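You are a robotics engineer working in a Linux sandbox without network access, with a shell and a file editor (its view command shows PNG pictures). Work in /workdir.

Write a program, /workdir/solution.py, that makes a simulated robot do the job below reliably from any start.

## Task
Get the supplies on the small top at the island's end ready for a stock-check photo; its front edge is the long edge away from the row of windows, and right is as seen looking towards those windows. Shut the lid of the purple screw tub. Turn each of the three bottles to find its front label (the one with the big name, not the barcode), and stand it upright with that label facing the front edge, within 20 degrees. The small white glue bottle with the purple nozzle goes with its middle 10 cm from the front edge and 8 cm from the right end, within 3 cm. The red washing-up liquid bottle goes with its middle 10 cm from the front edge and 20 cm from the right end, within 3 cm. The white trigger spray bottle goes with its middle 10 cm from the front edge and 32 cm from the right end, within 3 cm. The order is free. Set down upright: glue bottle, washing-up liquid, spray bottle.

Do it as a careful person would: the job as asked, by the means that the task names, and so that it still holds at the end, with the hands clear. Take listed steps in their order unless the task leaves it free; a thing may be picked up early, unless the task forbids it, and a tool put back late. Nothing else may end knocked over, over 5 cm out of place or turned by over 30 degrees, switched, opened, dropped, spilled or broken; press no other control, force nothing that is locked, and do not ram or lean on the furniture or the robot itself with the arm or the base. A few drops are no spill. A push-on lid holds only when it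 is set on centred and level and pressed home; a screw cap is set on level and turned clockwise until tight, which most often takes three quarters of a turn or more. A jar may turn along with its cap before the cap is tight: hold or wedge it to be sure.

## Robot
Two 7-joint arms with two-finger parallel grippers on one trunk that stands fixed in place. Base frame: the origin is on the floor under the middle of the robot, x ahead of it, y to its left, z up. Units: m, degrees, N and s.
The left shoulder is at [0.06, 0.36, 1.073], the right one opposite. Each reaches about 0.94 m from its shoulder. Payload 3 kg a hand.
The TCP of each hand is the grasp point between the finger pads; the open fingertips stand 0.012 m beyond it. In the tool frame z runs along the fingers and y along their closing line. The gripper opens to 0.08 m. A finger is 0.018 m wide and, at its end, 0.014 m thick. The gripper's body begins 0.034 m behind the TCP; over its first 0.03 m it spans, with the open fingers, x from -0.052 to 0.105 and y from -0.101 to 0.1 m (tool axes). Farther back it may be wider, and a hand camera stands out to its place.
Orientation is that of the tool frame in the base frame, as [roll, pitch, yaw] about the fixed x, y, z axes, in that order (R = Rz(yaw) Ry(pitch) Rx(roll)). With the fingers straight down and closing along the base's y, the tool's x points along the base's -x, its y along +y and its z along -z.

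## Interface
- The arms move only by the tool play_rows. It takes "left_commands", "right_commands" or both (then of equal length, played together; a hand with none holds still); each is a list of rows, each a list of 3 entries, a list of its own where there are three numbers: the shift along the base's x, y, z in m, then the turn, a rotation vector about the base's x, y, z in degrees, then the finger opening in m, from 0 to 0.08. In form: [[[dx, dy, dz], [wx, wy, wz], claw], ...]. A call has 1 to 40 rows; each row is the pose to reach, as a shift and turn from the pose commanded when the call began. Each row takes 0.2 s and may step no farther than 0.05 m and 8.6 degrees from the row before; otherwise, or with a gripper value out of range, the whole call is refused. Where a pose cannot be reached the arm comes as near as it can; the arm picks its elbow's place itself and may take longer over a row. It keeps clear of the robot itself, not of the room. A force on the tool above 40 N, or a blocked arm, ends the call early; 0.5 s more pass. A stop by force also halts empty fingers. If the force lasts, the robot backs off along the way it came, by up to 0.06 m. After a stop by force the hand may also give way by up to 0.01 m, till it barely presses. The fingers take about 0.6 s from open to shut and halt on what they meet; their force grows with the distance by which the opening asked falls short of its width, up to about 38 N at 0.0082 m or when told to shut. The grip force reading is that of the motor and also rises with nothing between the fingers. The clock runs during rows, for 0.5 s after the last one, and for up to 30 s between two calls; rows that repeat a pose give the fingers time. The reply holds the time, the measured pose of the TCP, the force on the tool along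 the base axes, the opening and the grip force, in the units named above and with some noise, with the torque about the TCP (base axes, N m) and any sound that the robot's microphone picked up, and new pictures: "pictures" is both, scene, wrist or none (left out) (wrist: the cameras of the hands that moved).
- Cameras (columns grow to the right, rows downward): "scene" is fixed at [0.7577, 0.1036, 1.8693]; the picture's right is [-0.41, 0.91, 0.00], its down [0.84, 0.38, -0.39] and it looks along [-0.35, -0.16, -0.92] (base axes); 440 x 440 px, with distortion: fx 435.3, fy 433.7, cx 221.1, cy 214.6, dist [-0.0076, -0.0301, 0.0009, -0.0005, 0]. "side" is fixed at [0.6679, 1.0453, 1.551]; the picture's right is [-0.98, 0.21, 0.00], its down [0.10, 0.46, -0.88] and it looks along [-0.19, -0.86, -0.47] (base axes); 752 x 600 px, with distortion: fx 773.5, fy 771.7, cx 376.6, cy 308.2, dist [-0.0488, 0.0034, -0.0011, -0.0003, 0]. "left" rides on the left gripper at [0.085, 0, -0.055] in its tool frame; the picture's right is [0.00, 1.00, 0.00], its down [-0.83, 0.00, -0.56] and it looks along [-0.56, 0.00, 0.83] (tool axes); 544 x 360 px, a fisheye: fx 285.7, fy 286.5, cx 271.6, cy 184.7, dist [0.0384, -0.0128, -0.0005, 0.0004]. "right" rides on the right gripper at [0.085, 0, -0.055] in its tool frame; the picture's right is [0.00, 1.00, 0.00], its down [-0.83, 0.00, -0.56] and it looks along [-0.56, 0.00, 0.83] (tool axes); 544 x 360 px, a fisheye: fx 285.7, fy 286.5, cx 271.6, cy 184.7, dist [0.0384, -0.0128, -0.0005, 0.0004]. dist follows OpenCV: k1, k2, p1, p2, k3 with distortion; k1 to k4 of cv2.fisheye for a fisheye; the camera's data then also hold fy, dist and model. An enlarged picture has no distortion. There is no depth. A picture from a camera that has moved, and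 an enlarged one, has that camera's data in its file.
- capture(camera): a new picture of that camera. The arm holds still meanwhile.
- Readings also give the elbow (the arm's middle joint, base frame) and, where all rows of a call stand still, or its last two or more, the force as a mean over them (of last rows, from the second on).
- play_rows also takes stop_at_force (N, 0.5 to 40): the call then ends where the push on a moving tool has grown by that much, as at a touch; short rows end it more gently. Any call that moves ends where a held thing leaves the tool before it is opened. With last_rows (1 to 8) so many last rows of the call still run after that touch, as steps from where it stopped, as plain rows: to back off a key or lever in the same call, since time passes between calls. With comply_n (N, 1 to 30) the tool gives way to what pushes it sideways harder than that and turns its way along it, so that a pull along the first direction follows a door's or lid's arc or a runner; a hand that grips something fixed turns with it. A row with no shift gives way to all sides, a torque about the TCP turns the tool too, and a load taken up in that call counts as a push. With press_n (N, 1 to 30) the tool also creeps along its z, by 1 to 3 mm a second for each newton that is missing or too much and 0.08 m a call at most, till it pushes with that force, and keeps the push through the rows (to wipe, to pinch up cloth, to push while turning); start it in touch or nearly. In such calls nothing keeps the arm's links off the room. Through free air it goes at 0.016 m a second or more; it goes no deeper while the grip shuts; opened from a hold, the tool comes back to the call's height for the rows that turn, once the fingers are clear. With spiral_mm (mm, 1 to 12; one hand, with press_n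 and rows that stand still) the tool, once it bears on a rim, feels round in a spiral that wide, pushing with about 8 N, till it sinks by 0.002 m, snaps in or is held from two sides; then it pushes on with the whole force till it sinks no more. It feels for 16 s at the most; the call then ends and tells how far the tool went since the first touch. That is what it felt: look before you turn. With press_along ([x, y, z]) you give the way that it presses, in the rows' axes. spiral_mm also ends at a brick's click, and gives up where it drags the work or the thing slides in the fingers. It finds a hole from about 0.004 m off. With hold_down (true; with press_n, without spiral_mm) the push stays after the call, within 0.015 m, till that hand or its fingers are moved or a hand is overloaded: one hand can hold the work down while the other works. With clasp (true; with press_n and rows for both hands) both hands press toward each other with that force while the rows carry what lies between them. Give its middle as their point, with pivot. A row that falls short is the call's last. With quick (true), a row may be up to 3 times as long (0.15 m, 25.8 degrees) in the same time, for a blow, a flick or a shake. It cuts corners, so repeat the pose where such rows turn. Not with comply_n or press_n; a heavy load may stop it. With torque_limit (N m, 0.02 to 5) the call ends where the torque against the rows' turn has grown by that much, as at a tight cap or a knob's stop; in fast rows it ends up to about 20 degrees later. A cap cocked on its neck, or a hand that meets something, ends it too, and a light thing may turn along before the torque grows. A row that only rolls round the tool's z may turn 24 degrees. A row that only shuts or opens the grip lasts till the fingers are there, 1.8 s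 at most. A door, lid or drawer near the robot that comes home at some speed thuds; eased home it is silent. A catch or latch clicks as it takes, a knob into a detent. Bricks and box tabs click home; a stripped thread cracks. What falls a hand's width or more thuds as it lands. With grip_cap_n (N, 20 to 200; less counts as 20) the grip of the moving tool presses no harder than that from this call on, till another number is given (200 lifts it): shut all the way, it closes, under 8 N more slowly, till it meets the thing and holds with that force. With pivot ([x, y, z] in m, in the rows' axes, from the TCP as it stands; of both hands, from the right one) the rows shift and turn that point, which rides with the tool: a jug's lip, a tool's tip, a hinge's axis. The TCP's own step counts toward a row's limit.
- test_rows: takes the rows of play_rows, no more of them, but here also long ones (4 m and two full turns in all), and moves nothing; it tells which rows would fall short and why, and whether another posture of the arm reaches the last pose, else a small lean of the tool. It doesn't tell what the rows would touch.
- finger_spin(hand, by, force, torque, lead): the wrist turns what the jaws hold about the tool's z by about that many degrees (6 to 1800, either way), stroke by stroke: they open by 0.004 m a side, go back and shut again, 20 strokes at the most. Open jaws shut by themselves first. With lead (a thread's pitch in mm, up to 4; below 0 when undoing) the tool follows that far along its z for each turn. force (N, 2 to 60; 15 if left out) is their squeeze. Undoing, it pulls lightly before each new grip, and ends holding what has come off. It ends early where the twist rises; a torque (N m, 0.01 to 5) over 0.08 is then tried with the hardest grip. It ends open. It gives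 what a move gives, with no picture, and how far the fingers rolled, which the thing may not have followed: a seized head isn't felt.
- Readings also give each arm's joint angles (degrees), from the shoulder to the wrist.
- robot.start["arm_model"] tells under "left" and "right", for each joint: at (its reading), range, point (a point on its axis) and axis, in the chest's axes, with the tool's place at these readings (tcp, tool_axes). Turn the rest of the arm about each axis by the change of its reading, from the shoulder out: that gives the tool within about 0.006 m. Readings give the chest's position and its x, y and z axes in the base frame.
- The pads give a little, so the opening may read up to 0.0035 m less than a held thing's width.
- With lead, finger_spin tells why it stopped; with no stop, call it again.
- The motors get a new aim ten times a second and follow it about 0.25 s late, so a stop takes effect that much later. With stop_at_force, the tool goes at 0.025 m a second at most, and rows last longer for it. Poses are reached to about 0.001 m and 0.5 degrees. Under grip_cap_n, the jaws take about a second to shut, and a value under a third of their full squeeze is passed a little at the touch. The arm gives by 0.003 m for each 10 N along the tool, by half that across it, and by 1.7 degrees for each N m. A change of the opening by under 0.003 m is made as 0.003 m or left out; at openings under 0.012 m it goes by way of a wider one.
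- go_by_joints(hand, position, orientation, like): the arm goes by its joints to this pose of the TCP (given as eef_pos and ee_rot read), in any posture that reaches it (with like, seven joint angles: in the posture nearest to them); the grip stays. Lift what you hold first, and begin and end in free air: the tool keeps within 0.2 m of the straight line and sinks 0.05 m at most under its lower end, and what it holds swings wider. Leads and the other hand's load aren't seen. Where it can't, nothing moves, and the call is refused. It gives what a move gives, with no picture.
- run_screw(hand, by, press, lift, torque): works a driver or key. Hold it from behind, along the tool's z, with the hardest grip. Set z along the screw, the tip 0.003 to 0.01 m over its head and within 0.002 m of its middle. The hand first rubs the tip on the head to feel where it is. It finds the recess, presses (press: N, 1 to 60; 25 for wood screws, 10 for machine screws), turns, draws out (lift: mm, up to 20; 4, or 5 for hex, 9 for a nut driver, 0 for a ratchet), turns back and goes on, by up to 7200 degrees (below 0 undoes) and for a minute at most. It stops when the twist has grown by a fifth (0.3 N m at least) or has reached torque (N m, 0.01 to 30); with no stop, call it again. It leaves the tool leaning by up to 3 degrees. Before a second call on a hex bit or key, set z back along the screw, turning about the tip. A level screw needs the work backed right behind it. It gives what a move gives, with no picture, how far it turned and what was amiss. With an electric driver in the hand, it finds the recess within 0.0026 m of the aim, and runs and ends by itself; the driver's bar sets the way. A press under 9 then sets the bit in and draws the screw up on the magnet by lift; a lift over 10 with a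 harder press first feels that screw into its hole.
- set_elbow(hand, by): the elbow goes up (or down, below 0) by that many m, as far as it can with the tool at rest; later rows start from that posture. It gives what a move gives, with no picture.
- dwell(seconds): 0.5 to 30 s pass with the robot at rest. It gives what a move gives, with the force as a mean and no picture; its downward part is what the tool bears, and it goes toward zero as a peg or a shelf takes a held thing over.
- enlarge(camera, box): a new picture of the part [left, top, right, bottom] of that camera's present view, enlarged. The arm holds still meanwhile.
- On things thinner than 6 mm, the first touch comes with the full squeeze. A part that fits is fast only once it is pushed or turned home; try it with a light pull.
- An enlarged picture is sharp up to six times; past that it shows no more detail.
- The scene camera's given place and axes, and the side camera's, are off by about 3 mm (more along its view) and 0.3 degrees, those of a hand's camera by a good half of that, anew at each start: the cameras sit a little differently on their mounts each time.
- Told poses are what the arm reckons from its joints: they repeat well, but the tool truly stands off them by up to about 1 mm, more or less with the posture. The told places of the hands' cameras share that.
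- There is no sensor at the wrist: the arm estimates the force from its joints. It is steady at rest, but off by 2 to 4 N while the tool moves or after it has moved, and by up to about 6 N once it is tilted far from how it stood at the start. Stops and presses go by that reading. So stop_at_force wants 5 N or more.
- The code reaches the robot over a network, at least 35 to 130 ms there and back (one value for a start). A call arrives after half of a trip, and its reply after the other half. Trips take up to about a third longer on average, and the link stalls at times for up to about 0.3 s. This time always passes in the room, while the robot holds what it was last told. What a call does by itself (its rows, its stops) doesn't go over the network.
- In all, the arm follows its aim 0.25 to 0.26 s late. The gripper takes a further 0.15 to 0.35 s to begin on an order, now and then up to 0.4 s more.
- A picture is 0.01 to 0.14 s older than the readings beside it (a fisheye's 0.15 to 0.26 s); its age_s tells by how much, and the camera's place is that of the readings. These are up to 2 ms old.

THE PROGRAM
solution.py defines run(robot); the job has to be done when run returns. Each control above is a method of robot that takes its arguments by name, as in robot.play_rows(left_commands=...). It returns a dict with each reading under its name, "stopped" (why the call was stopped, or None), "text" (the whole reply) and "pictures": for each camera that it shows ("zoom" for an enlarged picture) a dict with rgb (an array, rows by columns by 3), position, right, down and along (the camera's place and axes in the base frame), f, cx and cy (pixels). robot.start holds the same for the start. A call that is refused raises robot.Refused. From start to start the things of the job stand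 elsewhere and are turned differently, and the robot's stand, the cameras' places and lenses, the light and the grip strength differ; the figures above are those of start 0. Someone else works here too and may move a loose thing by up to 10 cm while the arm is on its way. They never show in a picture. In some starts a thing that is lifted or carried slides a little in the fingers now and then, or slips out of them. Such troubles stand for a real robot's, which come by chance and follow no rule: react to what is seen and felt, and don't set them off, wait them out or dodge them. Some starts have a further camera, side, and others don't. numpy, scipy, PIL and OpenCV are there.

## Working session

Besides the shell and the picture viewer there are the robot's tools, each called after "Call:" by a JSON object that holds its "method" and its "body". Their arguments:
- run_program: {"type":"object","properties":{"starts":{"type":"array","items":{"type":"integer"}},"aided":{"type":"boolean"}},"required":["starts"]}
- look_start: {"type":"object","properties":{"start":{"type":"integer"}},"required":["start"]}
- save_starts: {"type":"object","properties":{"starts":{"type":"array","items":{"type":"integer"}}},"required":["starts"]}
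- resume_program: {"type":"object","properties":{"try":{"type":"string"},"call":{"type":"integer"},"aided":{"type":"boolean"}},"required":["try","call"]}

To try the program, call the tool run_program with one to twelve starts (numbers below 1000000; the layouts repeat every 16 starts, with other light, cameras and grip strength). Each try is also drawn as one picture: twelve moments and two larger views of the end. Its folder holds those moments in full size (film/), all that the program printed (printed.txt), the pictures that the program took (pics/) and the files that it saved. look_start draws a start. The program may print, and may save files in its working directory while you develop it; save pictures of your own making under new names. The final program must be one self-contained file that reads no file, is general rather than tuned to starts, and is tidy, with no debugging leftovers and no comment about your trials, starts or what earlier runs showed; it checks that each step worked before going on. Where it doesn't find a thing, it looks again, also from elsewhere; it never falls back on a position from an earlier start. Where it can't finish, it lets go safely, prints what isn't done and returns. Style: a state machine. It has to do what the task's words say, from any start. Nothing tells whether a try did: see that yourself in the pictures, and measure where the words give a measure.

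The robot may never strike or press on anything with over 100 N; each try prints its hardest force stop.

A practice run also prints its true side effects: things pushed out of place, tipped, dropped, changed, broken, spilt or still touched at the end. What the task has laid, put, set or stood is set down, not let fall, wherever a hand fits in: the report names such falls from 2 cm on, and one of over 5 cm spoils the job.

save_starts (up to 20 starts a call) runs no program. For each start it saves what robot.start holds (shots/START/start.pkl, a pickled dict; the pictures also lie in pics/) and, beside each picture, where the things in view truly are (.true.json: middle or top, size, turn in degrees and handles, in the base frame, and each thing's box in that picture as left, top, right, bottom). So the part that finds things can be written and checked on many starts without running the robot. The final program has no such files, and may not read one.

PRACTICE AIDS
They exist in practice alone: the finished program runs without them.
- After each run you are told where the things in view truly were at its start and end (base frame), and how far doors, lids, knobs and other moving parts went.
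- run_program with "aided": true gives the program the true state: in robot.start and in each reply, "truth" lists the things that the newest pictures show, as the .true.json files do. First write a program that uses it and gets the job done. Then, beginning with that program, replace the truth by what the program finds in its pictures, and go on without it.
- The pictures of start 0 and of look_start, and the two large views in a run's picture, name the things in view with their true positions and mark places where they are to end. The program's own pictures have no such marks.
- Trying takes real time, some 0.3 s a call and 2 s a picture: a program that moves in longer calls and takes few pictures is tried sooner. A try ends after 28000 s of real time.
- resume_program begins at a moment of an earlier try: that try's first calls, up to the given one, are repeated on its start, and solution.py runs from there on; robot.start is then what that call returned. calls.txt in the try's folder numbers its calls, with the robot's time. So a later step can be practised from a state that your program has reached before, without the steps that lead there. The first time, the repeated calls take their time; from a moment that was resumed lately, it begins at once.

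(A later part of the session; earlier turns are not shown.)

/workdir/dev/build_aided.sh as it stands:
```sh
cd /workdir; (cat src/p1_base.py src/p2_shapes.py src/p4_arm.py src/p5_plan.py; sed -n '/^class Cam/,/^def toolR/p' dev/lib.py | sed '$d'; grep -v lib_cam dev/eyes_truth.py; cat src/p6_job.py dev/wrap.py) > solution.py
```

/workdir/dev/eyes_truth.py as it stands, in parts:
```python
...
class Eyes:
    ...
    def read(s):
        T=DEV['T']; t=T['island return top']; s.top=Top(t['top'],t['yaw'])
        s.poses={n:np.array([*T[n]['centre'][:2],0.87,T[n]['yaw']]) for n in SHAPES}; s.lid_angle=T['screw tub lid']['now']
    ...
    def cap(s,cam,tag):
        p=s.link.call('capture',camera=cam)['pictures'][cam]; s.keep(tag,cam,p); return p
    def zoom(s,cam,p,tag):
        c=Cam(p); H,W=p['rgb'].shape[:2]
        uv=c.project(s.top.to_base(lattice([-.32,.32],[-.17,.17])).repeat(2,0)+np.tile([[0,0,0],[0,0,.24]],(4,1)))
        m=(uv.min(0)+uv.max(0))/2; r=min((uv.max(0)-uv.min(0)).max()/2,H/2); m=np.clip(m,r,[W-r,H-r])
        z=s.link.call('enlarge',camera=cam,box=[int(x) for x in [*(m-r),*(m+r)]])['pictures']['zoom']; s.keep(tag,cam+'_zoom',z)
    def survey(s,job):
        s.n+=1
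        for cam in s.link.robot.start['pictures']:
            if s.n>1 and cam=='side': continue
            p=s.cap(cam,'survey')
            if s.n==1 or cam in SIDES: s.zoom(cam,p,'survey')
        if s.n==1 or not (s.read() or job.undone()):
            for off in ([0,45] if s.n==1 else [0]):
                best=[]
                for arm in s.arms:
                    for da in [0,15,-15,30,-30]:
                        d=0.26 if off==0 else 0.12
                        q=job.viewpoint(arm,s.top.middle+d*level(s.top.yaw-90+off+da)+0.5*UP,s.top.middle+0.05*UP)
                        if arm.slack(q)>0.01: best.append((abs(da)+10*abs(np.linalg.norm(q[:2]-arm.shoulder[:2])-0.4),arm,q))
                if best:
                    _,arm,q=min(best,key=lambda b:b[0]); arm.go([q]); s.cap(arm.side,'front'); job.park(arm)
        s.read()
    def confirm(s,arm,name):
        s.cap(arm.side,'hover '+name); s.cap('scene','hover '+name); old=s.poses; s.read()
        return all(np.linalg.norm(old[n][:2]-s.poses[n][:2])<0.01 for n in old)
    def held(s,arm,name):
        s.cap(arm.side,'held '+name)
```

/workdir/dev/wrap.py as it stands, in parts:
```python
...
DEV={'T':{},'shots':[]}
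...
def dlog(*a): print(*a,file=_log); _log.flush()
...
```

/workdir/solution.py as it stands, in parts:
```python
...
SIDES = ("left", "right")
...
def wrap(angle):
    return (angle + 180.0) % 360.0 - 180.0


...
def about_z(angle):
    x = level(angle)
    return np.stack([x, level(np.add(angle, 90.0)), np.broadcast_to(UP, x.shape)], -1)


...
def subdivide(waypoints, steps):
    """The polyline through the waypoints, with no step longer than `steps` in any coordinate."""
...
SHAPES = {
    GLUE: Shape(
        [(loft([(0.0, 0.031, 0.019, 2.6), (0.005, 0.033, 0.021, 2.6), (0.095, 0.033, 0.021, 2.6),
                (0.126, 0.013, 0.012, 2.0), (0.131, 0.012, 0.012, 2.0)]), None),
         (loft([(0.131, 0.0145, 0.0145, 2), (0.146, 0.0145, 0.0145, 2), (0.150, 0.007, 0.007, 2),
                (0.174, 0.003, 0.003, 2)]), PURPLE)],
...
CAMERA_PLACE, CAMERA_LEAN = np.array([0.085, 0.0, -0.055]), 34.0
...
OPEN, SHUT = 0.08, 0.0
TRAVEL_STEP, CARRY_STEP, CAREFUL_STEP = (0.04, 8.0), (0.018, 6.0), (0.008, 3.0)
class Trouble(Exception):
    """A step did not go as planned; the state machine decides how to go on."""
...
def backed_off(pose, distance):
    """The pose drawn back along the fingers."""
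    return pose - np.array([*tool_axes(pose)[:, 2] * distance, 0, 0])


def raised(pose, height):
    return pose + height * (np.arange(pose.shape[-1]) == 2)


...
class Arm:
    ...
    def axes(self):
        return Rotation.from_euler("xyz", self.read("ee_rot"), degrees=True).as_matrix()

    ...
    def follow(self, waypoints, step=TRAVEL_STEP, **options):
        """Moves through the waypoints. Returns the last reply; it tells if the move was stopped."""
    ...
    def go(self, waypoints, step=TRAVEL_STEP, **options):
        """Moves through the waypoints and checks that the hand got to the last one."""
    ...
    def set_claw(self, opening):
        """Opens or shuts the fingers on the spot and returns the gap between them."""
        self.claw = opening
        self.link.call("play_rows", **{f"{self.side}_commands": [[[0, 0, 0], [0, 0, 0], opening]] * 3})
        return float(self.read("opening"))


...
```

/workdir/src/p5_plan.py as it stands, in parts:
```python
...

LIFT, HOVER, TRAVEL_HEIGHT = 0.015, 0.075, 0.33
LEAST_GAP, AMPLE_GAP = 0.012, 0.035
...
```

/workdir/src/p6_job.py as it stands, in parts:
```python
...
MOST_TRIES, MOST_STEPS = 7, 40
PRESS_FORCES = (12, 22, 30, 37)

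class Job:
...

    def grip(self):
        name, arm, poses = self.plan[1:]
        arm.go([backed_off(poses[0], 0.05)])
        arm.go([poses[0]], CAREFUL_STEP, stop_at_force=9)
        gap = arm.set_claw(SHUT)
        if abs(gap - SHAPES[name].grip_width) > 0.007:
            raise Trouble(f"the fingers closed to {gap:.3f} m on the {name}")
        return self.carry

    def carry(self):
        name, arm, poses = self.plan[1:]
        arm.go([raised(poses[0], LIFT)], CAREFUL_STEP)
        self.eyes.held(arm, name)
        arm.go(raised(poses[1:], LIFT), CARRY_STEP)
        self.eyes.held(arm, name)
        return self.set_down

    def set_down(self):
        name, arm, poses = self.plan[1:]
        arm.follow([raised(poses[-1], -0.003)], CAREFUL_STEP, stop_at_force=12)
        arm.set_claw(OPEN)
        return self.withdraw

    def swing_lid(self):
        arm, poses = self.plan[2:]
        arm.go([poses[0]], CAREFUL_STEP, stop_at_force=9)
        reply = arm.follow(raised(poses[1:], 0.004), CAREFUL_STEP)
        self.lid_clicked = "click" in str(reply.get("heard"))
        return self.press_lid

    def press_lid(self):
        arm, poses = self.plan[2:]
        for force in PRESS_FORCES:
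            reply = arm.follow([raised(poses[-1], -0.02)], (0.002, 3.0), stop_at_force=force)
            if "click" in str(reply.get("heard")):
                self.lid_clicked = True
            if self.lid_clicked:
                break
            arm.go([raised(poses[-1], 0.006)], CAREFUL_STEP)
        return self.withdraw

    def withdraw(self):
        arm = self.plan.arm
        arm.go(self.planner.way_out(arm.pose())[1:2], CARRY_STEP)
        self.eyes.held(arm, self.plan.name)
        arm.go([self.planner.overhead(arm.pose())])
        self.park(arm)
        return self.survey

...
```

Call:
{"method": "run_program", "body": {"starts": [0,15], "aided": true}}

```text
start 0: the program ran to its end; ended at 137 s after 103 calls; force stops 0; side effects: none; picture: runs/006_start0/film.png
truly, at the start (base frame, m): screw tub lid middle [0.687, 0.207, 0.987], turned to 105.0 degrees (shut 0.0, open 115.0); glue bottle middle [0.457, -0.222, 0.957], turned -11.0 degrees; island return top top [0.519, -0.032, 0.87], turned -135.0 degrees; washing-up liquid middle [0.545, -0.111, 0.982], turned -39.0 degrees; spray bottle middle [0.657, -0.025, 1.005], turned -15.0 degrees; spray bottle trigger middle [0.621, -0.015, 1.095], turned to -0.0 degrees (shut 0.0, open 20.0); screw tub middle [0.646, 0.165, 0.905], turned -135.0 degrees
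truly, at the end (base frame, m): screw tub lid middle [0.646, 0.165, 0.942], turned to -0.0 degrees (shut 0.0, open 115.0); glue bottle middle [0.361, -0.152, 0.957], turned -127.0 degrees; island return top top [0.519, -0.032, 0.87], turned -135.0 degrees; washing-up liquid middle [0.439, -0.062, 0.982], turned -133.0 degrees; spray bottle middle [0.526, 0.026, 1.005], turned -135.0 degrees
truly, parts that move: screw tub lid turns from 0 (shut) to 115 (open) degrees: 105 at the start, -0 to 105 on the way, -0 at the end; spray bottle trigger turns from 0 (shut) to 20 (open) degrees: -0 at the start, -0 to -0 on the way, -0 at the end
not done: []

start 15: the program ran to its end; ended at 268 s after 224 calls; force stops 1, the hardest at 40 N; side effects: spray tipped; spray on the floor; spray is still touched; picture: runs/006_start15/film.png
truly, at the start (base frame, m): screw tub lid middle [0.768, 0.146, 0.987], turned to 105.0 degrees (shut 0.0, open 115.0); glue bottle middle [0.52, -0.239, 0.957], turned -48.0 degrees; island return top top [0.59, -0.103, 0.87], turned -135.0 degrees; washing-up liquid middle [0.677, -0.109, 0.982], turned 147.0 degrees; spray bottle middle [0.81, 0.015, 1.005], turned -15.0 degrees; spray bottle trigger middle [0.775, 0.025, 1.095], turned to -0.0 degrees (shut 0.0, open 20.0); screw tub middle [0.726, 0.104, 0.905], turned -135.0 degrees
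truly, at the end (base frame, m): screw tub lid middle [0.726, 0.104, 0.942], turned to -0.0 degrees (shut 0.0, open 115.0); glue bottle middle [0.425, -0.215, 0.957], turned -138.0 degrees; island return top top [0.59, -0.103, 0.87], turned -135.0 degrees; washing-up liquid middle [0.509, -0.131, 0.983], turned -134.0 degrees; spray bottle middle [0.184, 0.129, 0.101], turned -62.0 degrees
truly, parts that move: screw tub lid turns from 0 (shut) to 115 (open) degrees: 105 at the start, -0 to 105 on the way, -0 at the end; spray bottle trigger turns from 0 (shut) to 20 (open) degrees: -0 at the start, -0 to -0 on the way, -0 at the end
grip: the fingers closed to 0.000 m on the spray bottle
grip: the fingers closed to 0.000 m on the spray bottle
grip: the fingers closed to 0.000 m on the spray bottle
grip: the fingers closed to 0.000 m on the spray bottle
grip: the fingers closed to 0.000 m on the spray bottle
grip: the fingers closed to 0.000 m on the spray bottle
not done: ['spray bottle']
```

```bash
cd /workdir; grep -n -v -E "survey|clear_view" runs/006_start15/log.txt | sed -n '1,75p' | cut -c1-250; echo; grep -E "grip|carry|set_down|TRUTH glue" runs/006_start0/log.txt | head -12 | cut -c1-200; tail -1 runs/006_start0/log.txt
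```

```text
9: 20   27.4 approach   r n17 [0.5207, -0.2389, 1.0908] [180, 0, -138] F [-0.2, -0.5, 2.4] op 0.08 0.1 q [8, -13, 6, 130, 2, 63, -28]  
10: 23   28.3 grip       r n1 [0.5197, -0.2392, 1.066] [180, 0, -138] F [1.1, -1.6, 1.1] op 0.08 0.0 q [8, -12, 6, 133, 2, 59, -28]  
11: 24   31.1 grip       r n9 [0.5198, -0.2391, 1.0169] [-180, 0, -138] F [-0.5, -1.1, 3.0] op 0.08 0.0 q [8, -9, 7, 137, 1, 51, -28]  
12: 25   33.0 grip       r n3 [0.5198, -0.2392, 1.0169] [-180, 0, -138] F [-0.4, -1.2, 3.0] op 0.0291 30.9 q [8, -9, 7, 137, 1, 51, -28]  
13: 26   34.4 carry      r n4 [0.52, -0.239, 1.0302] [180, 0, -138] F [0.1, -1.1, -3.3] op 0.0291 31.8 q [8, -9, 6, 136, 1, 54, -28]  
14:        TRUTH glue bottle [0.52, -0.238, 0.971] yaw -49.0 tilt 0 
15: 28   38.5 carry      r n17 [0.4251, -0.2161, 1.0313] [-180, 0, 135] F [1.5, -0.5, -3.7] op 0.0291 30.3 q [2, -26, 20, 150, 10, 55, 58]  
16:        TRUTH glue bottle [0.426, -0.216, 0.97] yaw -138.0 tilt 0 
17: 30   40.4 set_down   r n5 [0.4256, -0.2152, 1.0188] [180, 0, 135] F [0.8, -0.9, -3.2] op 0.0291 31.2 q [1, -25, 20, 151, 10, 53, 59]  stopped in row 5 (right hand): the force on the tool changed by as much as was asked; the commanded pose now lie
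18:        TRUTH glue bottle [0.426, -0.215, 0.958] yaw -138.0 tilt 0 
19: 31   42.2 set_down   r n3 [0.4252, -0.215, 1.0186] [-180, 0, 135] F [1.6, -0.7, -1.2] op 0.08 0.0 q [1, -25, 20, 151, 10, 53, 59]  
20: 32   44.1 withdraw   r n7 [0.4252, -0.2156, 1.0938] [-180, 0, 135] F [-0.7, -1.8, 0.2] op 0.08 0.0 q [1, -30, 18, 143, 10, 66, 58]  
21: 34   45.9 withdraw   r n5 [0.4247, -0.2151, 1.2002] [-180, 0, 135] F [0.4, -0.7, -0.8] op 0.08 0.0 q [1, -32, 16, 129, 8, 82, 58]  
22: 35   49.9 withdraw   r n17 [0.3755, -0.5859, 1.3114] [180, 27, -114] F [2.3, 0.3, 0.3] op 0.08 0.0 q [32, -48, -48, 109, -8, 99, -75]  
23: 42   55.3 approach   r n19 [0.6776, -0.1086, 1.1461] [180, 0, 132] F [-1.3, -0.8, 2.0] op 0.08 0.1 q [23, 20, -1, 80, 0, 79, 70]  
24: 45   56.3 grip       r n1 [0.6765, -0.1096, 1.1216] [-180, 0, 132] F [-0.3, -0.9, 1.3] op 0.08 0.0 q [23, 20, -1, 84, 0, 76, 70]  
25: 46   59.0 grip       r n9 [0.6769, -0.1088, 1.0706] [180, 0, 132] F [0.5, 0.2, 1.2] op 0.08 0.1 q [23, 21, -1, 90, 0, 69, 70]  
26: 47   60.8 grip       r n3 [0.677, -0.1089, 1.0706] [180, 0, 132] F [1.0, 0.5, 1.3] op 0.03 31.4 q [23, 21, -1, 90, 0, 69, 70]  
27: 48   62.2 carry      r n4 [0.677, -0.1092, 1.0868] [180, 0, 132] F [-0.7, -0.9, -1.3] op 0.0296 30.9 q [23, 20, -1, 89, 0, 71, 70]  
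28: 50   66.6 carry      r n15 [0.51, -0.1304, 1.0844] [-180, 0, -150] F [2.4, -0.5, -0.4] op 0.0296 31.0 q [22, -8, 4, 125, 1, 62, -3]  
29:        TRUTH washing-up liquid [0.532, -0.109, 0.987] yaw -140.0 tilt 20 
30:        TRUTH washing-up liquid [0.532, -0.109, 0.987] yaw -140.0 tilt 19 
31: 52   68.2 set_down   r n5 [0.5106, -0.1307, 1.0857] [-180, 0, -150] F [0.9, 0.2, -0.3] op 0.0296 31.4 q [22, -8, 5, 126, 1, 62, -3]  stopped in row 4 (right hand): the force on the tool changed by as much as was asked; the commanded pose now lies
32:        TRUTH washing-up liquid [0.531, -0.111, 0.987] yaw -141.0 tilt 18 
33: 53   70.7 set_down   r n3 [0.5097, -0.1306, 1.0845] [-180, 0, -150] F [0.9, -0.3, -0.7] op 0.08 0.0 q [22, -8, 5, 126, 1, 62, -3]  
34:        TRUTH washing-up liquid [0.561, -0.077, 0.985] yaw -141.0 tilt 5 
35: 54   72.6 withdraw   r n7 [0.5093, -0.1304, 1.1593] [-180, 0, -150] F [1.0, 0.0, -0.9] op 0.08 0.0 q [22, -10, 5, 117, 1, 73, -4]  
36:        TRUTH washing-up liquid [0.558, -0.087, 0.983] yaw -142.0 tilt 1 
37:        TRUTH washing-up liquid [0.555, -0.085, 0.983] yaw -142.0 tilt 1 
38: 56   73.7 withdraw   r n2 [0.5093, -0.1307, 1.2] [-180, 0, -150] F [-1.1, -0.3, 0.0] op 0.08 0.0 q [22, -10, 5, 111, 1, 79, -4]  
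39:        TRUTH washing-up liquid [0.557, -0.086, 0.983] yaw -142.0 tilt 1 
40: 57   77.3 withdraw   r n15 [0.3761, -0.5855, 1.3123] [-180, 27, -114] F [1.5, -0.6, -1.1] op 0.08 0.0 q [22, -42, -46, 110, -2, 98, -82]  
41:        TRUTH washing-up liquid [0.556, -0.086, 0.983] yaw -142.0 tilt 0 
42: 64   83.0 approach   r n20 [0.5559, -0.0857, 1.146] [-180, 0, 128] F [-0.3, -0.2, -0.1] op 0.08 0.1 q [2, 1, 27, 106, 0, 73, 81]  
43: 67   83.9 grip       r n1 [0.5553, -0.0869, 1.121] [180, 0, 128] F [-0.4, 0.0, 1.2] op 0.08 0.1 q [3, 1, 26, 110, -1, 69, 81]  
44: 68   86.6 grip       r n9 [0.5562, -0.0855, 1.071] [180, 0, 128] F [-0.4, -1.5, 1.6] op 0.08 0.0 q [3, 4, 26, 114, -2, 62, 82]  
45: 69   88.5 grip       r n3 [0.5564, -0.0853, 1.0714] [180, 0, 128] F [-0.6, -1.3, 0.7] op 0.0302 30.4 q [3, 4, 26, 114, -2, 62, 82]  
46: 70   89.8 carry      r n4 [0.5564, -0.0858, 1.0855] [-180, 0, 128] F [0.5, -1.4, -5.5] op 0.0302 30.1 q [3, 3, 26, 113, -2, 65, 82]  
47:        TRUTH washing-up liquid [0.556, -0.087, 0.997] yaw -142.0 tilt 1 
48: 72   91.7 carry      r n6 [0.5095, -0.1318, 1.0858] [180, 0, 135] F [1.1, 0.1, -4.6] op 0.0302 30.9 q [2, -9, 24, 126, 4, 62, 69]  
49:        TRUTH washing-up liquid [0.51, -0.132, 0.997] yaw -135.0 tilt 0 
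50: 74   93.4 set_down   r n5 [0.5099, -0.1305, 1.0714] [180, 0, 135] F [-1.8, -2.4, 5.3] op 0.0302 31.0 q [2, -8, 24, 127, 4, 60, 69]  
51:        TRUTH washing-up liquid [0.51, -0.131, 0.983] yaw -134.0 tilt 0 
52: 75   95.6 set_down   r n3 [0.51, -0.1305, 1.0717] [-180, 0, 135] F [-0.8, -1.2, 1.2] op 0.0798 0.1 q [2, -8, 24, 127, 4, 61, 69]  
53: 76   97.5 withdraw   r n7 [0.5101, -0.1305, 1.1429] [-180, 0, 135] F [0.3, 0.7, 0.6] op 0.0798 0.2 q [2, -11, 23, 119, 5, 71, 68]  
54: 78   98.6 withdraw   r n2 [0.5099, -0.1303, 1.2008] [180, 0, 135] F [-0.3, -0.7, -1.7] op 0.0798 0.0 q [2, -11, 23, 111, 4, 79, 68]  
55: 79  102.6 withdraw   r n17 [0.3755, -0.5853, 1.3115] [-180, 27, -114] F [0.5, -0.7, 0.0] op 0.0798 0.0 q [24, -43, -46, 110, -3, 98, -82]  
56: 86  107.9 approach   l n20 [0.7909, 0.1915, 1.0917] [-180, 12, 135] F [-0.3, 1.8, -1.7] op 0.0 24.4 q [29, 34, -25, 73, 22, 67, -43]  
57: 89  111.8 swing_lid  l n12 [0.8024, 0.1804, 1.0176] [-180, 12, 135] F [-1.5, 1.8, -0.6] op 0.0 24.4 q [28, 39, -22, 76, 24, 60, -44]  
58: 90  119.3 swing_lid  l n35 [0.7042, 0.0812, 0.9598] [-180, 12, 135] F [1.6, 1.0, 0.3] op 0.0 24.4 q [42, 30, -22, 99, 22, 44, -36]  
59:        TRUTH screw tub lid [0.726, 0.104, 0.944] yaw None tilt None 2.4
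60: 91  121.1 press_lid  l n15 [0.7033, 0.0809, 0.9565] [180, 12, 135] F [0.2, 1.4, -1.0] op 0.0 24.0 q [42, 30, -22, 99, 22, 43, -36] click stopped in row 7 (left hand): the force on the tool passed its limit at 40 N (the readings are from after the
61:        TRUTH screw tub lid [0.726, 0.104, 0.942] yaw None tilt None -0.0
62: 92  123.1 withdraw   l n7 [0.6927, 0.0921, 1.0289] [180, 12, 135] F [-1.4, 0.1, -3.6] op 0.0 0.0 q [43, 22, -23, 100, 18, 50, -34]  
63: 94  125.1 withdraw   l n7 [0.6926, 0.0924, 1.1995] [180, 12, 135] F [-0.8, 0.3, -3.6] op 0.0 0.0 q [41, 18, -23, 81, 13, 72, -29]  
64: 95  128.7 withdraw   l n15 [0.4332, 0.4963, 1.3185] [180, 30, 104] F [-1.8, 0.8, -1.5] op 0.0 0.1 q [34, -40, -45, 110, 2, 95, -80]  
65:102  133.4 approach   l n18 [0.7776, 0.0231, 1.1909] [-180, 27, 165] F [-1.1, 1.1, -0.2] op 0.08 0.1 q [42, 32, -23, 68, 9, 56, 6]  
66:105  134.5 grip       l n1 [0.7885, 0.0221, 1.1673] [-180, 27, 165] F [1.8, 2.1, -1.2] op 0.08 0.0 q [41, 34, -22, 67, 10, 54, 6]  
67:106  137.3 grip       l n9 [0.8094, 0.0145, 1.1224] [180, 27, 165] F [0.0, 0.3, -1.8] op 0.08 0.0 q [39, 40, -21, 64, 11, 52, 6]  
68:107  139.2 grip       l n3 [0.8094, 0.0145, 1.1223] [180, 27, 165] F [0.1, 0.9, -1.8] op 0.0239 30.5 q [39, 40, -21, 64, 11, 52, 6]  
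69:108  140.7 carry      l n4 [0.8101, 0.0148, 1.1415] [-180, 27, 165] F [0.4, 0.1, -0.2] op 0.0236 28.7 q [38, 40, -21, 61, 11, 54, 6]  
70:110  149.4 carry      l n40 [0.5962, -0.0465, 1.1372] [179, 27, 45] F [-0.7, -1.3, -0.9] op 0.0268 30.6 q [30, 25, 0, 76, 26, 86, -109]  
71:        TRUTH spray bottle [0.622, -0.075, 1.006] yaw -135.0 tilt 18 
72:112  150.8 set_down   l n5 [0.5963, -0.0458, 1.1383] [180, 27, 45] F [-1.7, 0.7, -2.8] op 0.0268 31.5 q [30, 26, 0, 75, 26, 87, -108]  stopped in row 4 (left hand): the force on the tool changed by as much as was asked; the commanded pose now lies
73:        TRUTH spray bottle [0.62, -0.073, 1.006] yaw -135.0 tilt 17 
74:113  153.2 set_down   l n3 [0.5958, -0.0458, 1.138] [180, 27, 45] F [-3.0, 2.3, -0.7] op 0.08 0.1 q [30, 26, 0, 75, 26, 87, -108]  
75:        TRUTH spray bottle [0.611, -0.059, 1.004] yaw -135.0 tilt 22 
76:114  155.2 withdraw   l n7 [0.6193, -0.0219, 1.2028] [-179, 27, 45] F [-2.9, 3.0, -1.3] op 0.08 0.1 q [26, 32, 0, 54, 26, 102, -105] thud, thud 
77:        TRUTH spray bottle [0.18, 0.116, 0.13] yaw -66.0 tilt 124 
78:        TRUTH spray bottle [0.175, 0.124, 0.117] yaw -53.0 tilt 130 
79:116  156.1 withdraw   l n1 [0.6191, -0.0219, 1.2088] [-180, 27, 45] F [-3.2, 2.0, -1.0] op 0.08 0.1 q [26, 32, 0, 55, 26, 102, -106]  
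80:        TRUTH spray bottle [0.177, 0.124, 0.105] yaw -63.0 tilt 135 
81:117  160.0 withdraw   l n17 [0.4336, 0.4965, 1.3181] [180, 30, 104] F [-1.3, 0.0, -1.5] op 0.08 0.1 q [1, -26, -27, 109, 18, 99, -96]  
82:124  164.3 approach   l n15 [0.1777, 0.1246, 1.1977] [-180, 0, 118] F [-1.7, 0.9, -0.4] op 0.08 0.2 q [2, -72, 32, 142, 31, 104, -41]  
83:        TRUTH spray bottle [0.178, 0.125, 0.104] yaw -62.0 tilt 134 

 39   53.4 grip       r n1 [0.4571, -0.222, 1.0669] [180, 0, -86] F [-0.7, -0.1, -1.5] op 0.08 0.0 q [21, -22, -2, 142, -1, 60, -74]  
 40   56.2 grip       r n9 [0.4571, -0.2223, 1.0154] [180, 0, -86] F [-1.6, 0.4, -1.3] op 0.08 0.1 q [21, -18, -2, 147, -1, 51, -74]  
 41   58.1 grip       r n3 [0.4571, -0.2222, 1.0154] [180, 0, -86] F [-1.4, 0.5, -1.1] op 0.029 38.4 q [21, -18, -2, 147, -1, 51, -74]  
 42   59.5 carry      r n4 [0.4566, -0.2221, 1.031] [-180, 0, -86] F [-2.5, 0.2, -3.1] op 0.029 37.4 q [21, -19, -2, 146, -1, 54, -74]  
        TRUTH glue bottle [0.457, -0.222, 0.973] yaw -11.0 tilt 0 
 44   64.7 carry      r n23 [0.3541, -0.1443, 1.0337] [180, 0, 150] F [-0.8, -0.2, 7.1] op 0.0154 37.5 q [9, -34, 27, 154, 17, 58, 53]  
        TRUTH glue bottle [0.358, -0.149, 0.958] yaw -127.0 tilt 4 
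 46   66.0 set_down   r n5 [0.3548, -0.1444, 1.0334] [-180, 0, 150] F [-0.1, 1.9, -0.1] op 0.0154 37.5 q [9, -34, 27, 154, 17, 58, 53]  stopped in row 3 (right hand): the force on the tool changed by 
 47   67.9 set_down   r n3 [0.3539, -0.1439, 1.0338] [-180, 0, 150] F [0.4, 2.1, -1.2] op 0.08 0.1 q [9, -33, 27, 154, 17, 58, 52]  
        TRUTH glue bottle [0.361, -0.152, 0.958] yaw -127.0 tilt 0 
 61   80.6 grip       r n1 [0.5448, -0.1119, 1.121] [180, 0, -114] F [0.5, 0.2, -0.4] op 0.08 0.0 q [47, -2, -19, 114, -1, 69, -38]  
 62   83.4 grip       r n9 [0.5457, -0.1103, 1.0707] [-180, 0, -114] F [1.0, -1.3, -1.0] op 0.08 0.0 q [46, 0, -19, 119, 0, 61, -38]  
real 312.1659731864929 cpu 3.646056459
```

View /workdir/runs/006_start15/film.png

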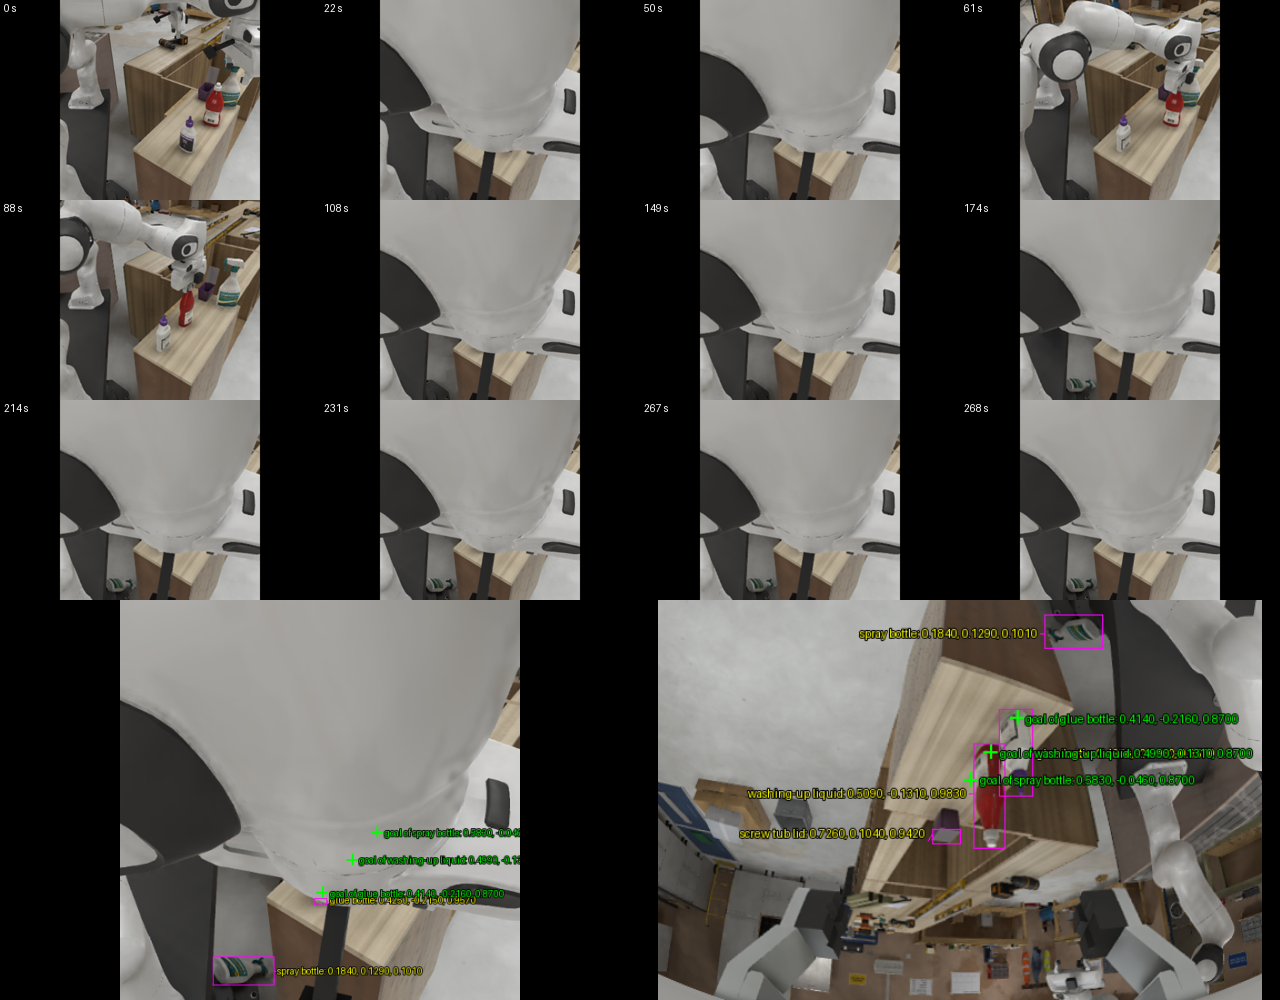

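```bash
cd /workdir
python3 - <<'E'
import re
s=open('src/p6_job.py').read()
a=s.index('    def grip(self):'); b=s.index('    def swing_lid(self):')
s=s[:a]+'''    def grip(self):
        name, arm, poses = self.plan[1:]
        if np.linalg.norm(arm.pose()[:3] - poses[0, :3]) > 0.06:
            arm.go([backed_off(poses[0], 0.05)])
        arm.go([poses[0]], CAREFUL_STEP, stop_at_force=9)
        gap = arm.set_claw(SHUT)
        if abs(gap - SHAPES[name].grip_width) > 0.007:
            raise Trouble(f"the fingers closed to {gap:.3f} m on the {name}")
        self.eyes.note_grip(arm, name)
        return self.carry

    def carry(self):
        name, arm, poses = self.plan[1:]
        stretches = subdivide(poses, STRETCH)
        for k, pose in enumerate(stretches):
            reply = arm.follow([raised(pose, LIFT)], CARRY_STEP if k else CAREFUL_STEP)
            slide, lean = self.eyes.in_hand(arm, name)
            if reply["stopped"] or slide > 0.004 or np.linalg.norm(lean) > 0.012:
                print(f"the {name} slid {slide:.3f} {np.round(lean,3)} at {k}/{len(stretches)}")
                self.plan = self.plan._replace(poses=stretches[k:])
                return self.regrip
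        return self.set_down

    def stand_bottle(self):
        name, arm, poses = self.plan[1:]
        for attempt in range(4):
            slide, lean = self.eyes.in_hand(arm, name)
            if np.linalg.norm(lean) < 0.008:
                break
            arm.follow([arm.pose() + [*lean, 0, 0, 0]], CAREFUL_STEP)
        pose = arm.pose()
        arm.follow([raised(pose, poses[0, 2] + slide - 0.002 - pose[2])], (0.003, 3.0), stop_at_force=12)
        self.eyes.in_hand(arm, name)
        arm.set_claw(OPEN)

    def regrip(self):
        name, arm, poses = self.plan[1:]
        self.stand_bottle()
        self.tries["regrip"] += 1
        if self.tries["regrip"] > 12:
            return self.withdraw
        place = self.eyes.released(arm, name)
        self.plan = self.plan._replace(poses=np.array([[*place[:2], *poses[0, 2:]], *poses]))
        return self.grip

    def set_down(self):
        self.stand_bottle()
        return self.withdraw

'''+s[b:]
s=s.replace("PRESS_FORCES =","STRETCH = np.array([0.03, 0.03, 0.03, 50.0, 50.0])\nPRESS_FORCES =")
s=s.replace("(0.002, 3.0), stop_at_force=force","(0.001, 3.0), stop_at_force=force")
s=s.replace("self.eyes.held(arm, self.plan.name)","self.eyes.cap(arm.side, 'left behind ' + self.plan.name)")
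open('src/p6_job.py','w').write(s)
s=open('dev/eyes_truth.py').read()
s=s[:s.index('    def held')]+'''    def note_grip(s,arm,name):
        s.cap(arm.side,'grip '+name); s.z0=arm.pose()[2]; s.c0=np.array(DEV['T'][name]['centre'])-arm.pose()[:3]; s.h0=arm.pose()[3]; s.y0=DEV['T'][name]['yaw']
    def in_hand(s,arm,name):
        s.cap(arm.side,'held '+name); t=DEV['T'][name]; p=arm.pose(); d=np.array(t['centre'])-p[:3]-about_z(p[3]-s.h0)@s.c0
        lean=d[:2]*(s.z0-0.87)/-s.c0[2]
        dlog('        INHAND',name,'slide %.4f'%-d[2],'lean',np.round(lean,3),'tilt',t['tilt'],'twist %.0f'%wrap(t['yaw']-s.y0-p[3]+s.h0))
        return -d[2],lean
    def released(s,arm,name):
        s.cap(arm.side,'released '+name); s.read(); return s.poses[name]
'''
s=s.replace("""            p=s.cap(cam,'survey')
            if s.n==1 or cam in SIDES: s.zoom(cam,p,'survey')""","""            if s.n==1: p=s.cap(cam,'survey')
            else:
                p=dict(s.link.robot.start['pictures'][cam])
                if cam in SIDES:
                    arm=s.arms[SIDES.index(cam)]; A=arm.axes(); p.update(position=arm.read('eef_pos')+A@CAMERA_PLACE,right=A[:,1],down=A@[-.829,0,-.559],along=A@[-.559,0,.829])
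            s.zoom(cam,p,'survey')""")
s=s.replace("s.cap('scene','hover '+name); ","")
open('dev/eyes_truth.py','w').write(s)
E
sed -i 's/^LIFT, HOVER, TRAVEL_HEIGHT = 0.015/LIFT, HOVER, TRAVEL_HEIGHT = 0.012/' src/p5_plan.py
sh dev/build_aided.sh; python3 -m py_compile solution.py
```

```text
(no output)
```

Call:
{"method": "run_program", "body": {"starts": [15,2,11,24], "aided": true}}

```text
start 15: the program ran to its end; ended at 168 s after 146 calls; force stops 0; side effects: none; picture: runs/007_start15/film.png
truly, at the start (base frame, m): screw tub lid middle [0.768, 0.146, 0.987], turned to 105.0 degrees (shut 0.0, open 115.0); glue bottle middle [0.52, -0.239, 0.957], turned -48.0 degrees; island return top top [0.59, -0.103, 0.87], turned -135.0 degrees; washing-up liquid middle [0.677, -0.109, 0.982], turned 147.0 degrees; spray bottle middle [0.81, 0.015, 1.005], turned -15.0 degrees; spray bottle trigger middle [0.775, 0.025, 1.095], turned to -0.0 degrees (shut 0.0, open 20.0); screw tub middle [0.726, 0.104, 0.905], turned -135.0 degrees
truly, at the end (base frame, m): screw tub lid middle [0.726, 0.104, 0.942], turned to -0.0 degrees (shut 0.0, open 115.0); glue bottle middle [0.426, -0.217, 0.957], turned -135.0 degrees; island return top top [0.59, -0.103, 0.87], turned -135.0 degrees; washing-up liquid middle [0.51, -0.131, 0.983], turned -136.0 degrees; spray bottle middle [0.595, -0.045, 1.005], turned -135.0 degrees
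truly, parts that move: screw tub lid turns from 0 (shut) to 115 (open) degrees: 105 at the start, -0 to 105 on the way, -0 at the end; spray bottle trigger turns from 0 (shut) to 20 (open) degrees: -0 at the start, -0 to -0 on the way, -0 at the end
the washing-up liquid slid 0.015 [-0.001  0.   ] at 0/7
not done: []

start 2: the program ran to its end; ended at 151 s after 130 calls; force stops 0; side effects: none; picture: runs/007_start2/film.png
truly, at the start (base frame, m): screw tub lid middle [0.413, 0.639, 0.987], turned to 105.0 degrees (shut 0.0, open 115.0); glue bottle middle [0.561, 0.185, 0.957], turned 78.0 degrees; island return top top [0.49, 0.394, 0.87], turned -90.0 degrees; washing-up liquid middle [0.559, 0.328, 0.982], turned -9.0 degrees; spray bottle middle [0.564, 0.483, 1.005], turned 30.0 degrees; spray bottle trigger middle [0.532, 0.464, 1.095], turned to -0.0 degrees (shut 0.0, open 20.0); screw tub middle [0.413, 0.58, 0.905], turned -90.0 degrees
truly, at the end (base frame, m): screw tub lid middle [0.414, 0.579, 0.942], turned to -0.0 degrees (shut 0.0, open 115.0); glue bottle middle [0.453, 0.198, 0.958], turned -90.0 degrees; island return top top [0.49, 0.394, 0.87], turned -90.0 degrees; washing-up liquid middle [0.451, 0.317, 0.983], turned -90.0 degrees; spray bottle middle [0.452, 0.436, 1.005], turned -90.0 degrees; spray bottle trigger middle [0.452, 0.473, 1.095], turned to -0.0 degrees (shut 0.0, open 20.0)
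truly, parts that move: screw tub lid turns from 0 (shut) to 115 (open) degrees: 105 at the start, 0 to 105 on the way, -0 at the end; spray bottle trigger turns from 0 (shut) to 20 (open) degrees: -0 at the start, -0 to -0 on the way, -0 at the end
not done: []

start 11: the program ran to its end; ended at 141 s after 112 calls; force stops 1, the hardest at 40 N; side effects: none; picture: runs/007_start11/film.png
truly, at the start (base frame, m): screw tub lid middle [0.594, 0.168, 0.987], turned to 105.0 degrees (shut 0.0, open 115.0); glue bottle middle [0.344, -0.267, 0.957], turned -137.0 degrees; island return top top [0.484, -0.068, 0.87], turned -135.0 degrees; washing-up liquid middle [0.437, -0.153, 0.982], turned -63.0 degrees; spray bottle middle [0.603, -0.02, 1.005], turned -15.0 degrees; spray bottle trigger middle [0.567, -0.011, 1.095], turned to -0.0 degrees (shut 0.0, open 20.0); screw tub middle [0.552, 0.127, 0.905], turned -135.0 degrees
truly, at the end (base frame, m): screw tub lid middle [0.552, 0.126, 0.942], turned to -0.0 degrees (shut 0.0, open 115.0); glue bottle middle [0.319, -0.182, 0.957], turned -136.0 degrees; island return top top [0.484, -0.068, 0.87], turned -135.0 degrees; washing-up liquid middle [0.406, -0.096, 0.983], turned -136.0 degrees; spray bottle middle [0.489, -0.011, 1.005], turned -135.0 degrees
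truly, parts that move: screw tub lid turns from 0 (shut) to 115 (open) degrees: 105 at the start, -0 to 105 on the way, -0 at the end; spray bottle trigger turns from 0 (shut) to 20 (open) degrees: -0 at the start, -0 to -0 on the way, -0 at the end
not done: []

start 24: the program ran to its end; ended at 164 s after 142 calls; force stops 1, the hardest at 40 N; side effects: none; picture: runs/007_start24/film.png
truly, at the start (base frame, m): screw tub lid middle [0.664, 0.183, 0.987], turned to 105.0 degrees (shut 0.0, open 115.0); glue bottle middle [0.458, -0.198, 0.957], turned -144.0 degrees; island return top top [0.484, -0.068, 0.87], turned -135.0 degrees; washing-up liquid middle [0.56, -0.068, 0.982], turned 157.0 degrees; spray bottle middle [0.683, 0.025, 1.005], turned -15.0 degrees; spray bottle trigger middle [0.647, 0.035, 1.095], turned to -0.0 degrees (shut 0.0, open 20.0); screw tub middle [0.622, 0.141, 0.905], turned -135.0 degrees
truly, at the end (base frame, m): screw tub lid middle [0.622, 0.141, 0.942], turned to -0.0 degrees (shut 0.0, open 115.0); glue bottle middle [0.319, -0.181, 0.957], turned -132.0 degrees; island return top top [0.484, -0.068, 0.87], turned -135.0 degrees; washing-up liquid middle [0.405, -0.098, 0.983], turned -134.0 degrees; spray bottle middle [0.488, -0.011, 1.005], turned -135.0 degrees
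truly, parts that move: screw tub lid turns from 0 (shut) to 115 (open) degrees: 105 at the start, -0 to 105 on the way, -0 at the end; spray bottle trigger turns from 0 (shut) to 20 (open) degrees: -0 at the start, -0 to -0 on the way, -0 at the end
the washing-up liquid slid 0.013 [ 0.003 -0.005] at 0/7
not done: []
```

```bash
cd /workdir; for s in 15 2 11 24; do echo == $s; grep -E "press_lid" runs/007_start$s/log.txt | cut -c1-72,100-330| sed 's/q \[.*\] //'; tail -1 runs/007_start$s/log.txt; grep INHAND runs/007_start$s/log.txt | sed 's/ *INHAND //; s/ bottle//; s/washing-up liquid/wash/' | awk '{printf "%s %s;", substr($1,1,1), $3*1000}'; echo;  done; grep -n -A22 -m1 "grip.*op 0.03" runs/007_start15/log.txt | cut -c1-150;  grep INHAND runs/007_start24/log.txt | head -14
```

```text
== 15
 94  113.2 press_lid  l n28 [0.7032, 0.0806, 0.9564] [-180, 12, 135] F [click stopped in row 10 (left hand): the force on the tool changed by as much as was asked; the commanded pose now lies on the row's line, as far along as the tool got
real 397.86882185935974 cpu 3.06326423
g -0.1;g 0.2;g 0.8;g 0.8;g 0;g 0;g 0;w 14.8;w 14.8;w 14.8;w 0.4;w 0.9;w 0.2;w 0.4;w 0.2;w 0.6;w 0.6;w 0.6;w 0;s 0.6;s -0.3;s 0.7;s 0.5;s 0.7;s -0.2;s 0.1;s 0.5;s 0.3;s 1;s 0.3;s 0.6;s 0.6;s 0.4;
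== 2
 24   38.9 press_lid  l n28 [0.4141, 0.5484, 0.9554] [180, 0, 90] F [0.015, -20, -45, 153, -21, 43, -103] click stopped in row 10 (left hand): the force on the tool changed by as much as was asked; the commanded pose now lies on the row's line, as far along as the tool got
real 370.7883758544922 cpu 3.568996447
g 0.5;g 0.6;g 0.2;g 0.4;g -0.3;g 0;g 0.1;g -0.1;g 1;g 1;g -0.1;w 1.2;w 0.1;w 0.3;w 0.4;w 0.7;w 0.2;w -0.1;w -0.1;w 0.3;s 0.7;s 0.1;s 0.1;s 0;s -0.4;s -0.4;s 0;
== 11
 24   40.6 press_lid  l n27 [0.5285, 0.1039, 0.9549] [180, 0, 75] F [0.433, 6, -5, 129, 1, 44, -77] click stopped in row 10 (left hand): the force on the tool passed its limit at 40 N (the readings are from after the stop); the commanded pose is now the measured one
real 333.93906235694885 cpu 3.56038323
w 0.4;w 0.2;w -0.2;w -0.2;w 0.1;g 0.1;g 0.3;g 0.3;g 0.1;g 0.1;g 0.2;s 0.1;s -0.2;s 0.5;s 0;s -0.2;s -0.2;s 0.2;
== 24
 98  115.7 press_lid  l n29 [0.5989, 0.1185, 0.957] [180, 12, 105] F [0.[54, 14, -32, 122, 26, 40, -71] click stopped in row 8 (left hand): the force on the tool passed its limit at 40 N (the readings are from after the stop); the commanded pose is now the measured one
real 388.40816354751587 cpu 3.521418069
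g 0.6;g 0.5;g 0.6;g -0.1;g 1.2;g 1.6;g 1.6;g 2.1;w 12.9;w 12.9;w 12.9;w 0.3;w 0.3;w 0.1;w -0.2;w 0.2;w 1;w 0.1;w 0.1;w 0.1;w -0.2;s -0.4;s 0.2;s -0.2;s -0.1;s -0.6;s 0.1;s 0.7;s -0.1;s -0.1;s -0.1;
39: 52   64.2 grip       r n3 [0.6767, -0.1091, 1.0706] [-180, 0, 132] F [0.0, -1.0, 0.0] op 0.03 31.6 q [23, 21, -1, 90, 1, 69, 70]  
40- 54   65.6 carry      r n4 [0.6771, -0.1091, 1.0854] [-180, 0, 132] F [0.2, -1.8, 2.1] op 0.0296 30.5 q [23, 21, -1, 88, 0, 71, 70]  
41-        INHAND washing-up liquid slide 0.0148 lean [-0.001  0.   ] tilt 0 twist -1
42-        INHAND washing-up liquid slide 0.0148 lean [-0.001  0.   ] tilt 0 twist -1
43- 57   66.5 regrip     r n1 [0.677, -0.1092, 1.0854] [-180, 0, 132] F [-0.7, -2.1, 4.8] op 0.0296 31.3 q [23, 20, -1, 89, 0, 71, 70]  
44-        INHAND washing-up liquid slide 0.0148 lean [-0.001  0.   ] tilt 0 twist -1
45- 59   68.8 regrip     r n3 [0.6769, -0.1093, 1.0854] [-180, 0, 132] F [0.4, -1.4, -0.5] op 0.08 0.0 q [23, 20, -1, 89, 0, 71, 70]  
46- 61   70.2 grip       r n4 [0.6771, -0.1084, 1.0664] [180, 0, 132] F [-0.7, -2.3, 0.5] op 0.08 0.0 q [23, 21, -1, 90, 1, 68, 70]  
47- 62   72.0 grip       r n3 [0.6766, -0.1086, 1.0679] [180, 0, 132] F [-1.5, -1.7, 1.6] op 0.0302 30.4 q [23, 21, -1, 90, 1, 68, 70]  
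48- 64   73.5 carry      r n4 [0.6774, -0.1091, 1.0823] [-180, 0, 132] F [0.3, -1.0, -7.1] op 0.0302 31.3 q [23, 21, -1, 88, 0, 71, 70]  
49-        TRUTH washing-up liquid [0.678, -0.11, 0.997] yaw 146.0 tilt 1 
50-        INHAND washing-up liquid slide 0.0004 lean [ 0.    -0.001] tilt 1 twist -0
51- 66   75.3 carry      r n5 [0.649, -0.1129, 1.0828] [180, 0, 145] F [0.5, -1.3, -5.3] op 0.0302 31.2 q [22, 15, 0, 96, 0, 68, 58]  
52-        TRUTH washing-up liquid [0.65, -0.114, 0.997] yaw 159.0 tilt 0 
53-        INHAND washing-up liquid slide 0.0009 lean [ 0.001 -0.002] tilt 0 twist 0
54- 68   77.0 carry      r n5 [0.6215, -0.1159, 1.0831] [180, 0, 158] F [0.6, 1.1, -5.0] op 0.0302 30.9 q [22, 11, 2, 103, 0, 67, 46]  
55-        TRUTH washing-up liquid [0.622, -0.116, 0.998] yaw 172.0 tilt 0 
56-        INHAND washing-up liquid slide 0.0002 lean [-0.  0.] tilt 0 twist 0
57- 70   78.6 carry      r n5 [0.5935, -0.12, 1.0833] [-180, 0, 171] F [-0.7, -1.6, -4.7] op 0.0302 30.1 q [21, 6, 3, 110, -1, 65, 34]  
58-        TRUTH washing-up liquid [0.595, -0.121, 0.998] yaw -175.0 tilt 1 
59-        INHAND washing-up liquid slide 0.0004 lean [ 0.002 -0.002] tilt 1 twist 0
60- 72   80.3 carry      r n5 [0.5655, -0.124, 1.0831] [180, 0, -176] F [2.4, 1.7, -5.5] op 0.0302 30.1 q [21, 1, 4, 115, 0, 64, 21]  
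61-        TRUTH washing-up liquid [0.566, -0.124, 0.998] yaw -162.0 tilt 0 
        INHAND glue bottle slide 0.0006 lean [ 0.003 -0.001] tilt 0 twist 0
        INHAND glue bottle slide 0.0005 lean [0.002 0.001] tilt 0 twist 0
        INHAND glue bottle slide 0.0006 lean [0.001 0.001] tilt 0 twist 0
        INHAND glue bottle slide -0.0001 lean [ 0.002 -0.001] tilt 0 twist 0
        INHAND glue bottle slide 0.0012 lean [ 0.002 -0.001] tilt 0 twist -0
        INHAND glue bottle slide 0.0016 lean [ 0.001 -0.001] tilt 0 twist -0
        INHAND glue bottle slide 0.0016 lean [ 0.003 -0.001] tilt 0 twist -0
        INHAND glue bottle slide 0.0021 lean [ 0.001 -0.   ] tilt 0 twist 3
        INHAND washing-up liquid slide 0.0129 lean [ 0.003 -0.005] tilt 2 twist 0
        INHAND washing-up liquid slide 0.0129 lean [ 0.003 -0.005] tilt 2 twist 0
        INHAND washing-up liquid slide 0.0129 lean [ 0.003 -0.006] tilt 2 twist 0
        INHAND washing-up liquid slide 0.0003 lean [-0.001 -0.003] tilt 1 twist -0
        INHAND washing-up liquid slide 0.0003 lean [-0.001 -0.002] tilt 1 twist 0
        INHAND washing-up liquid slide 0.0001 lean [-0.001 -0.002] tilt 1 twist -0
```

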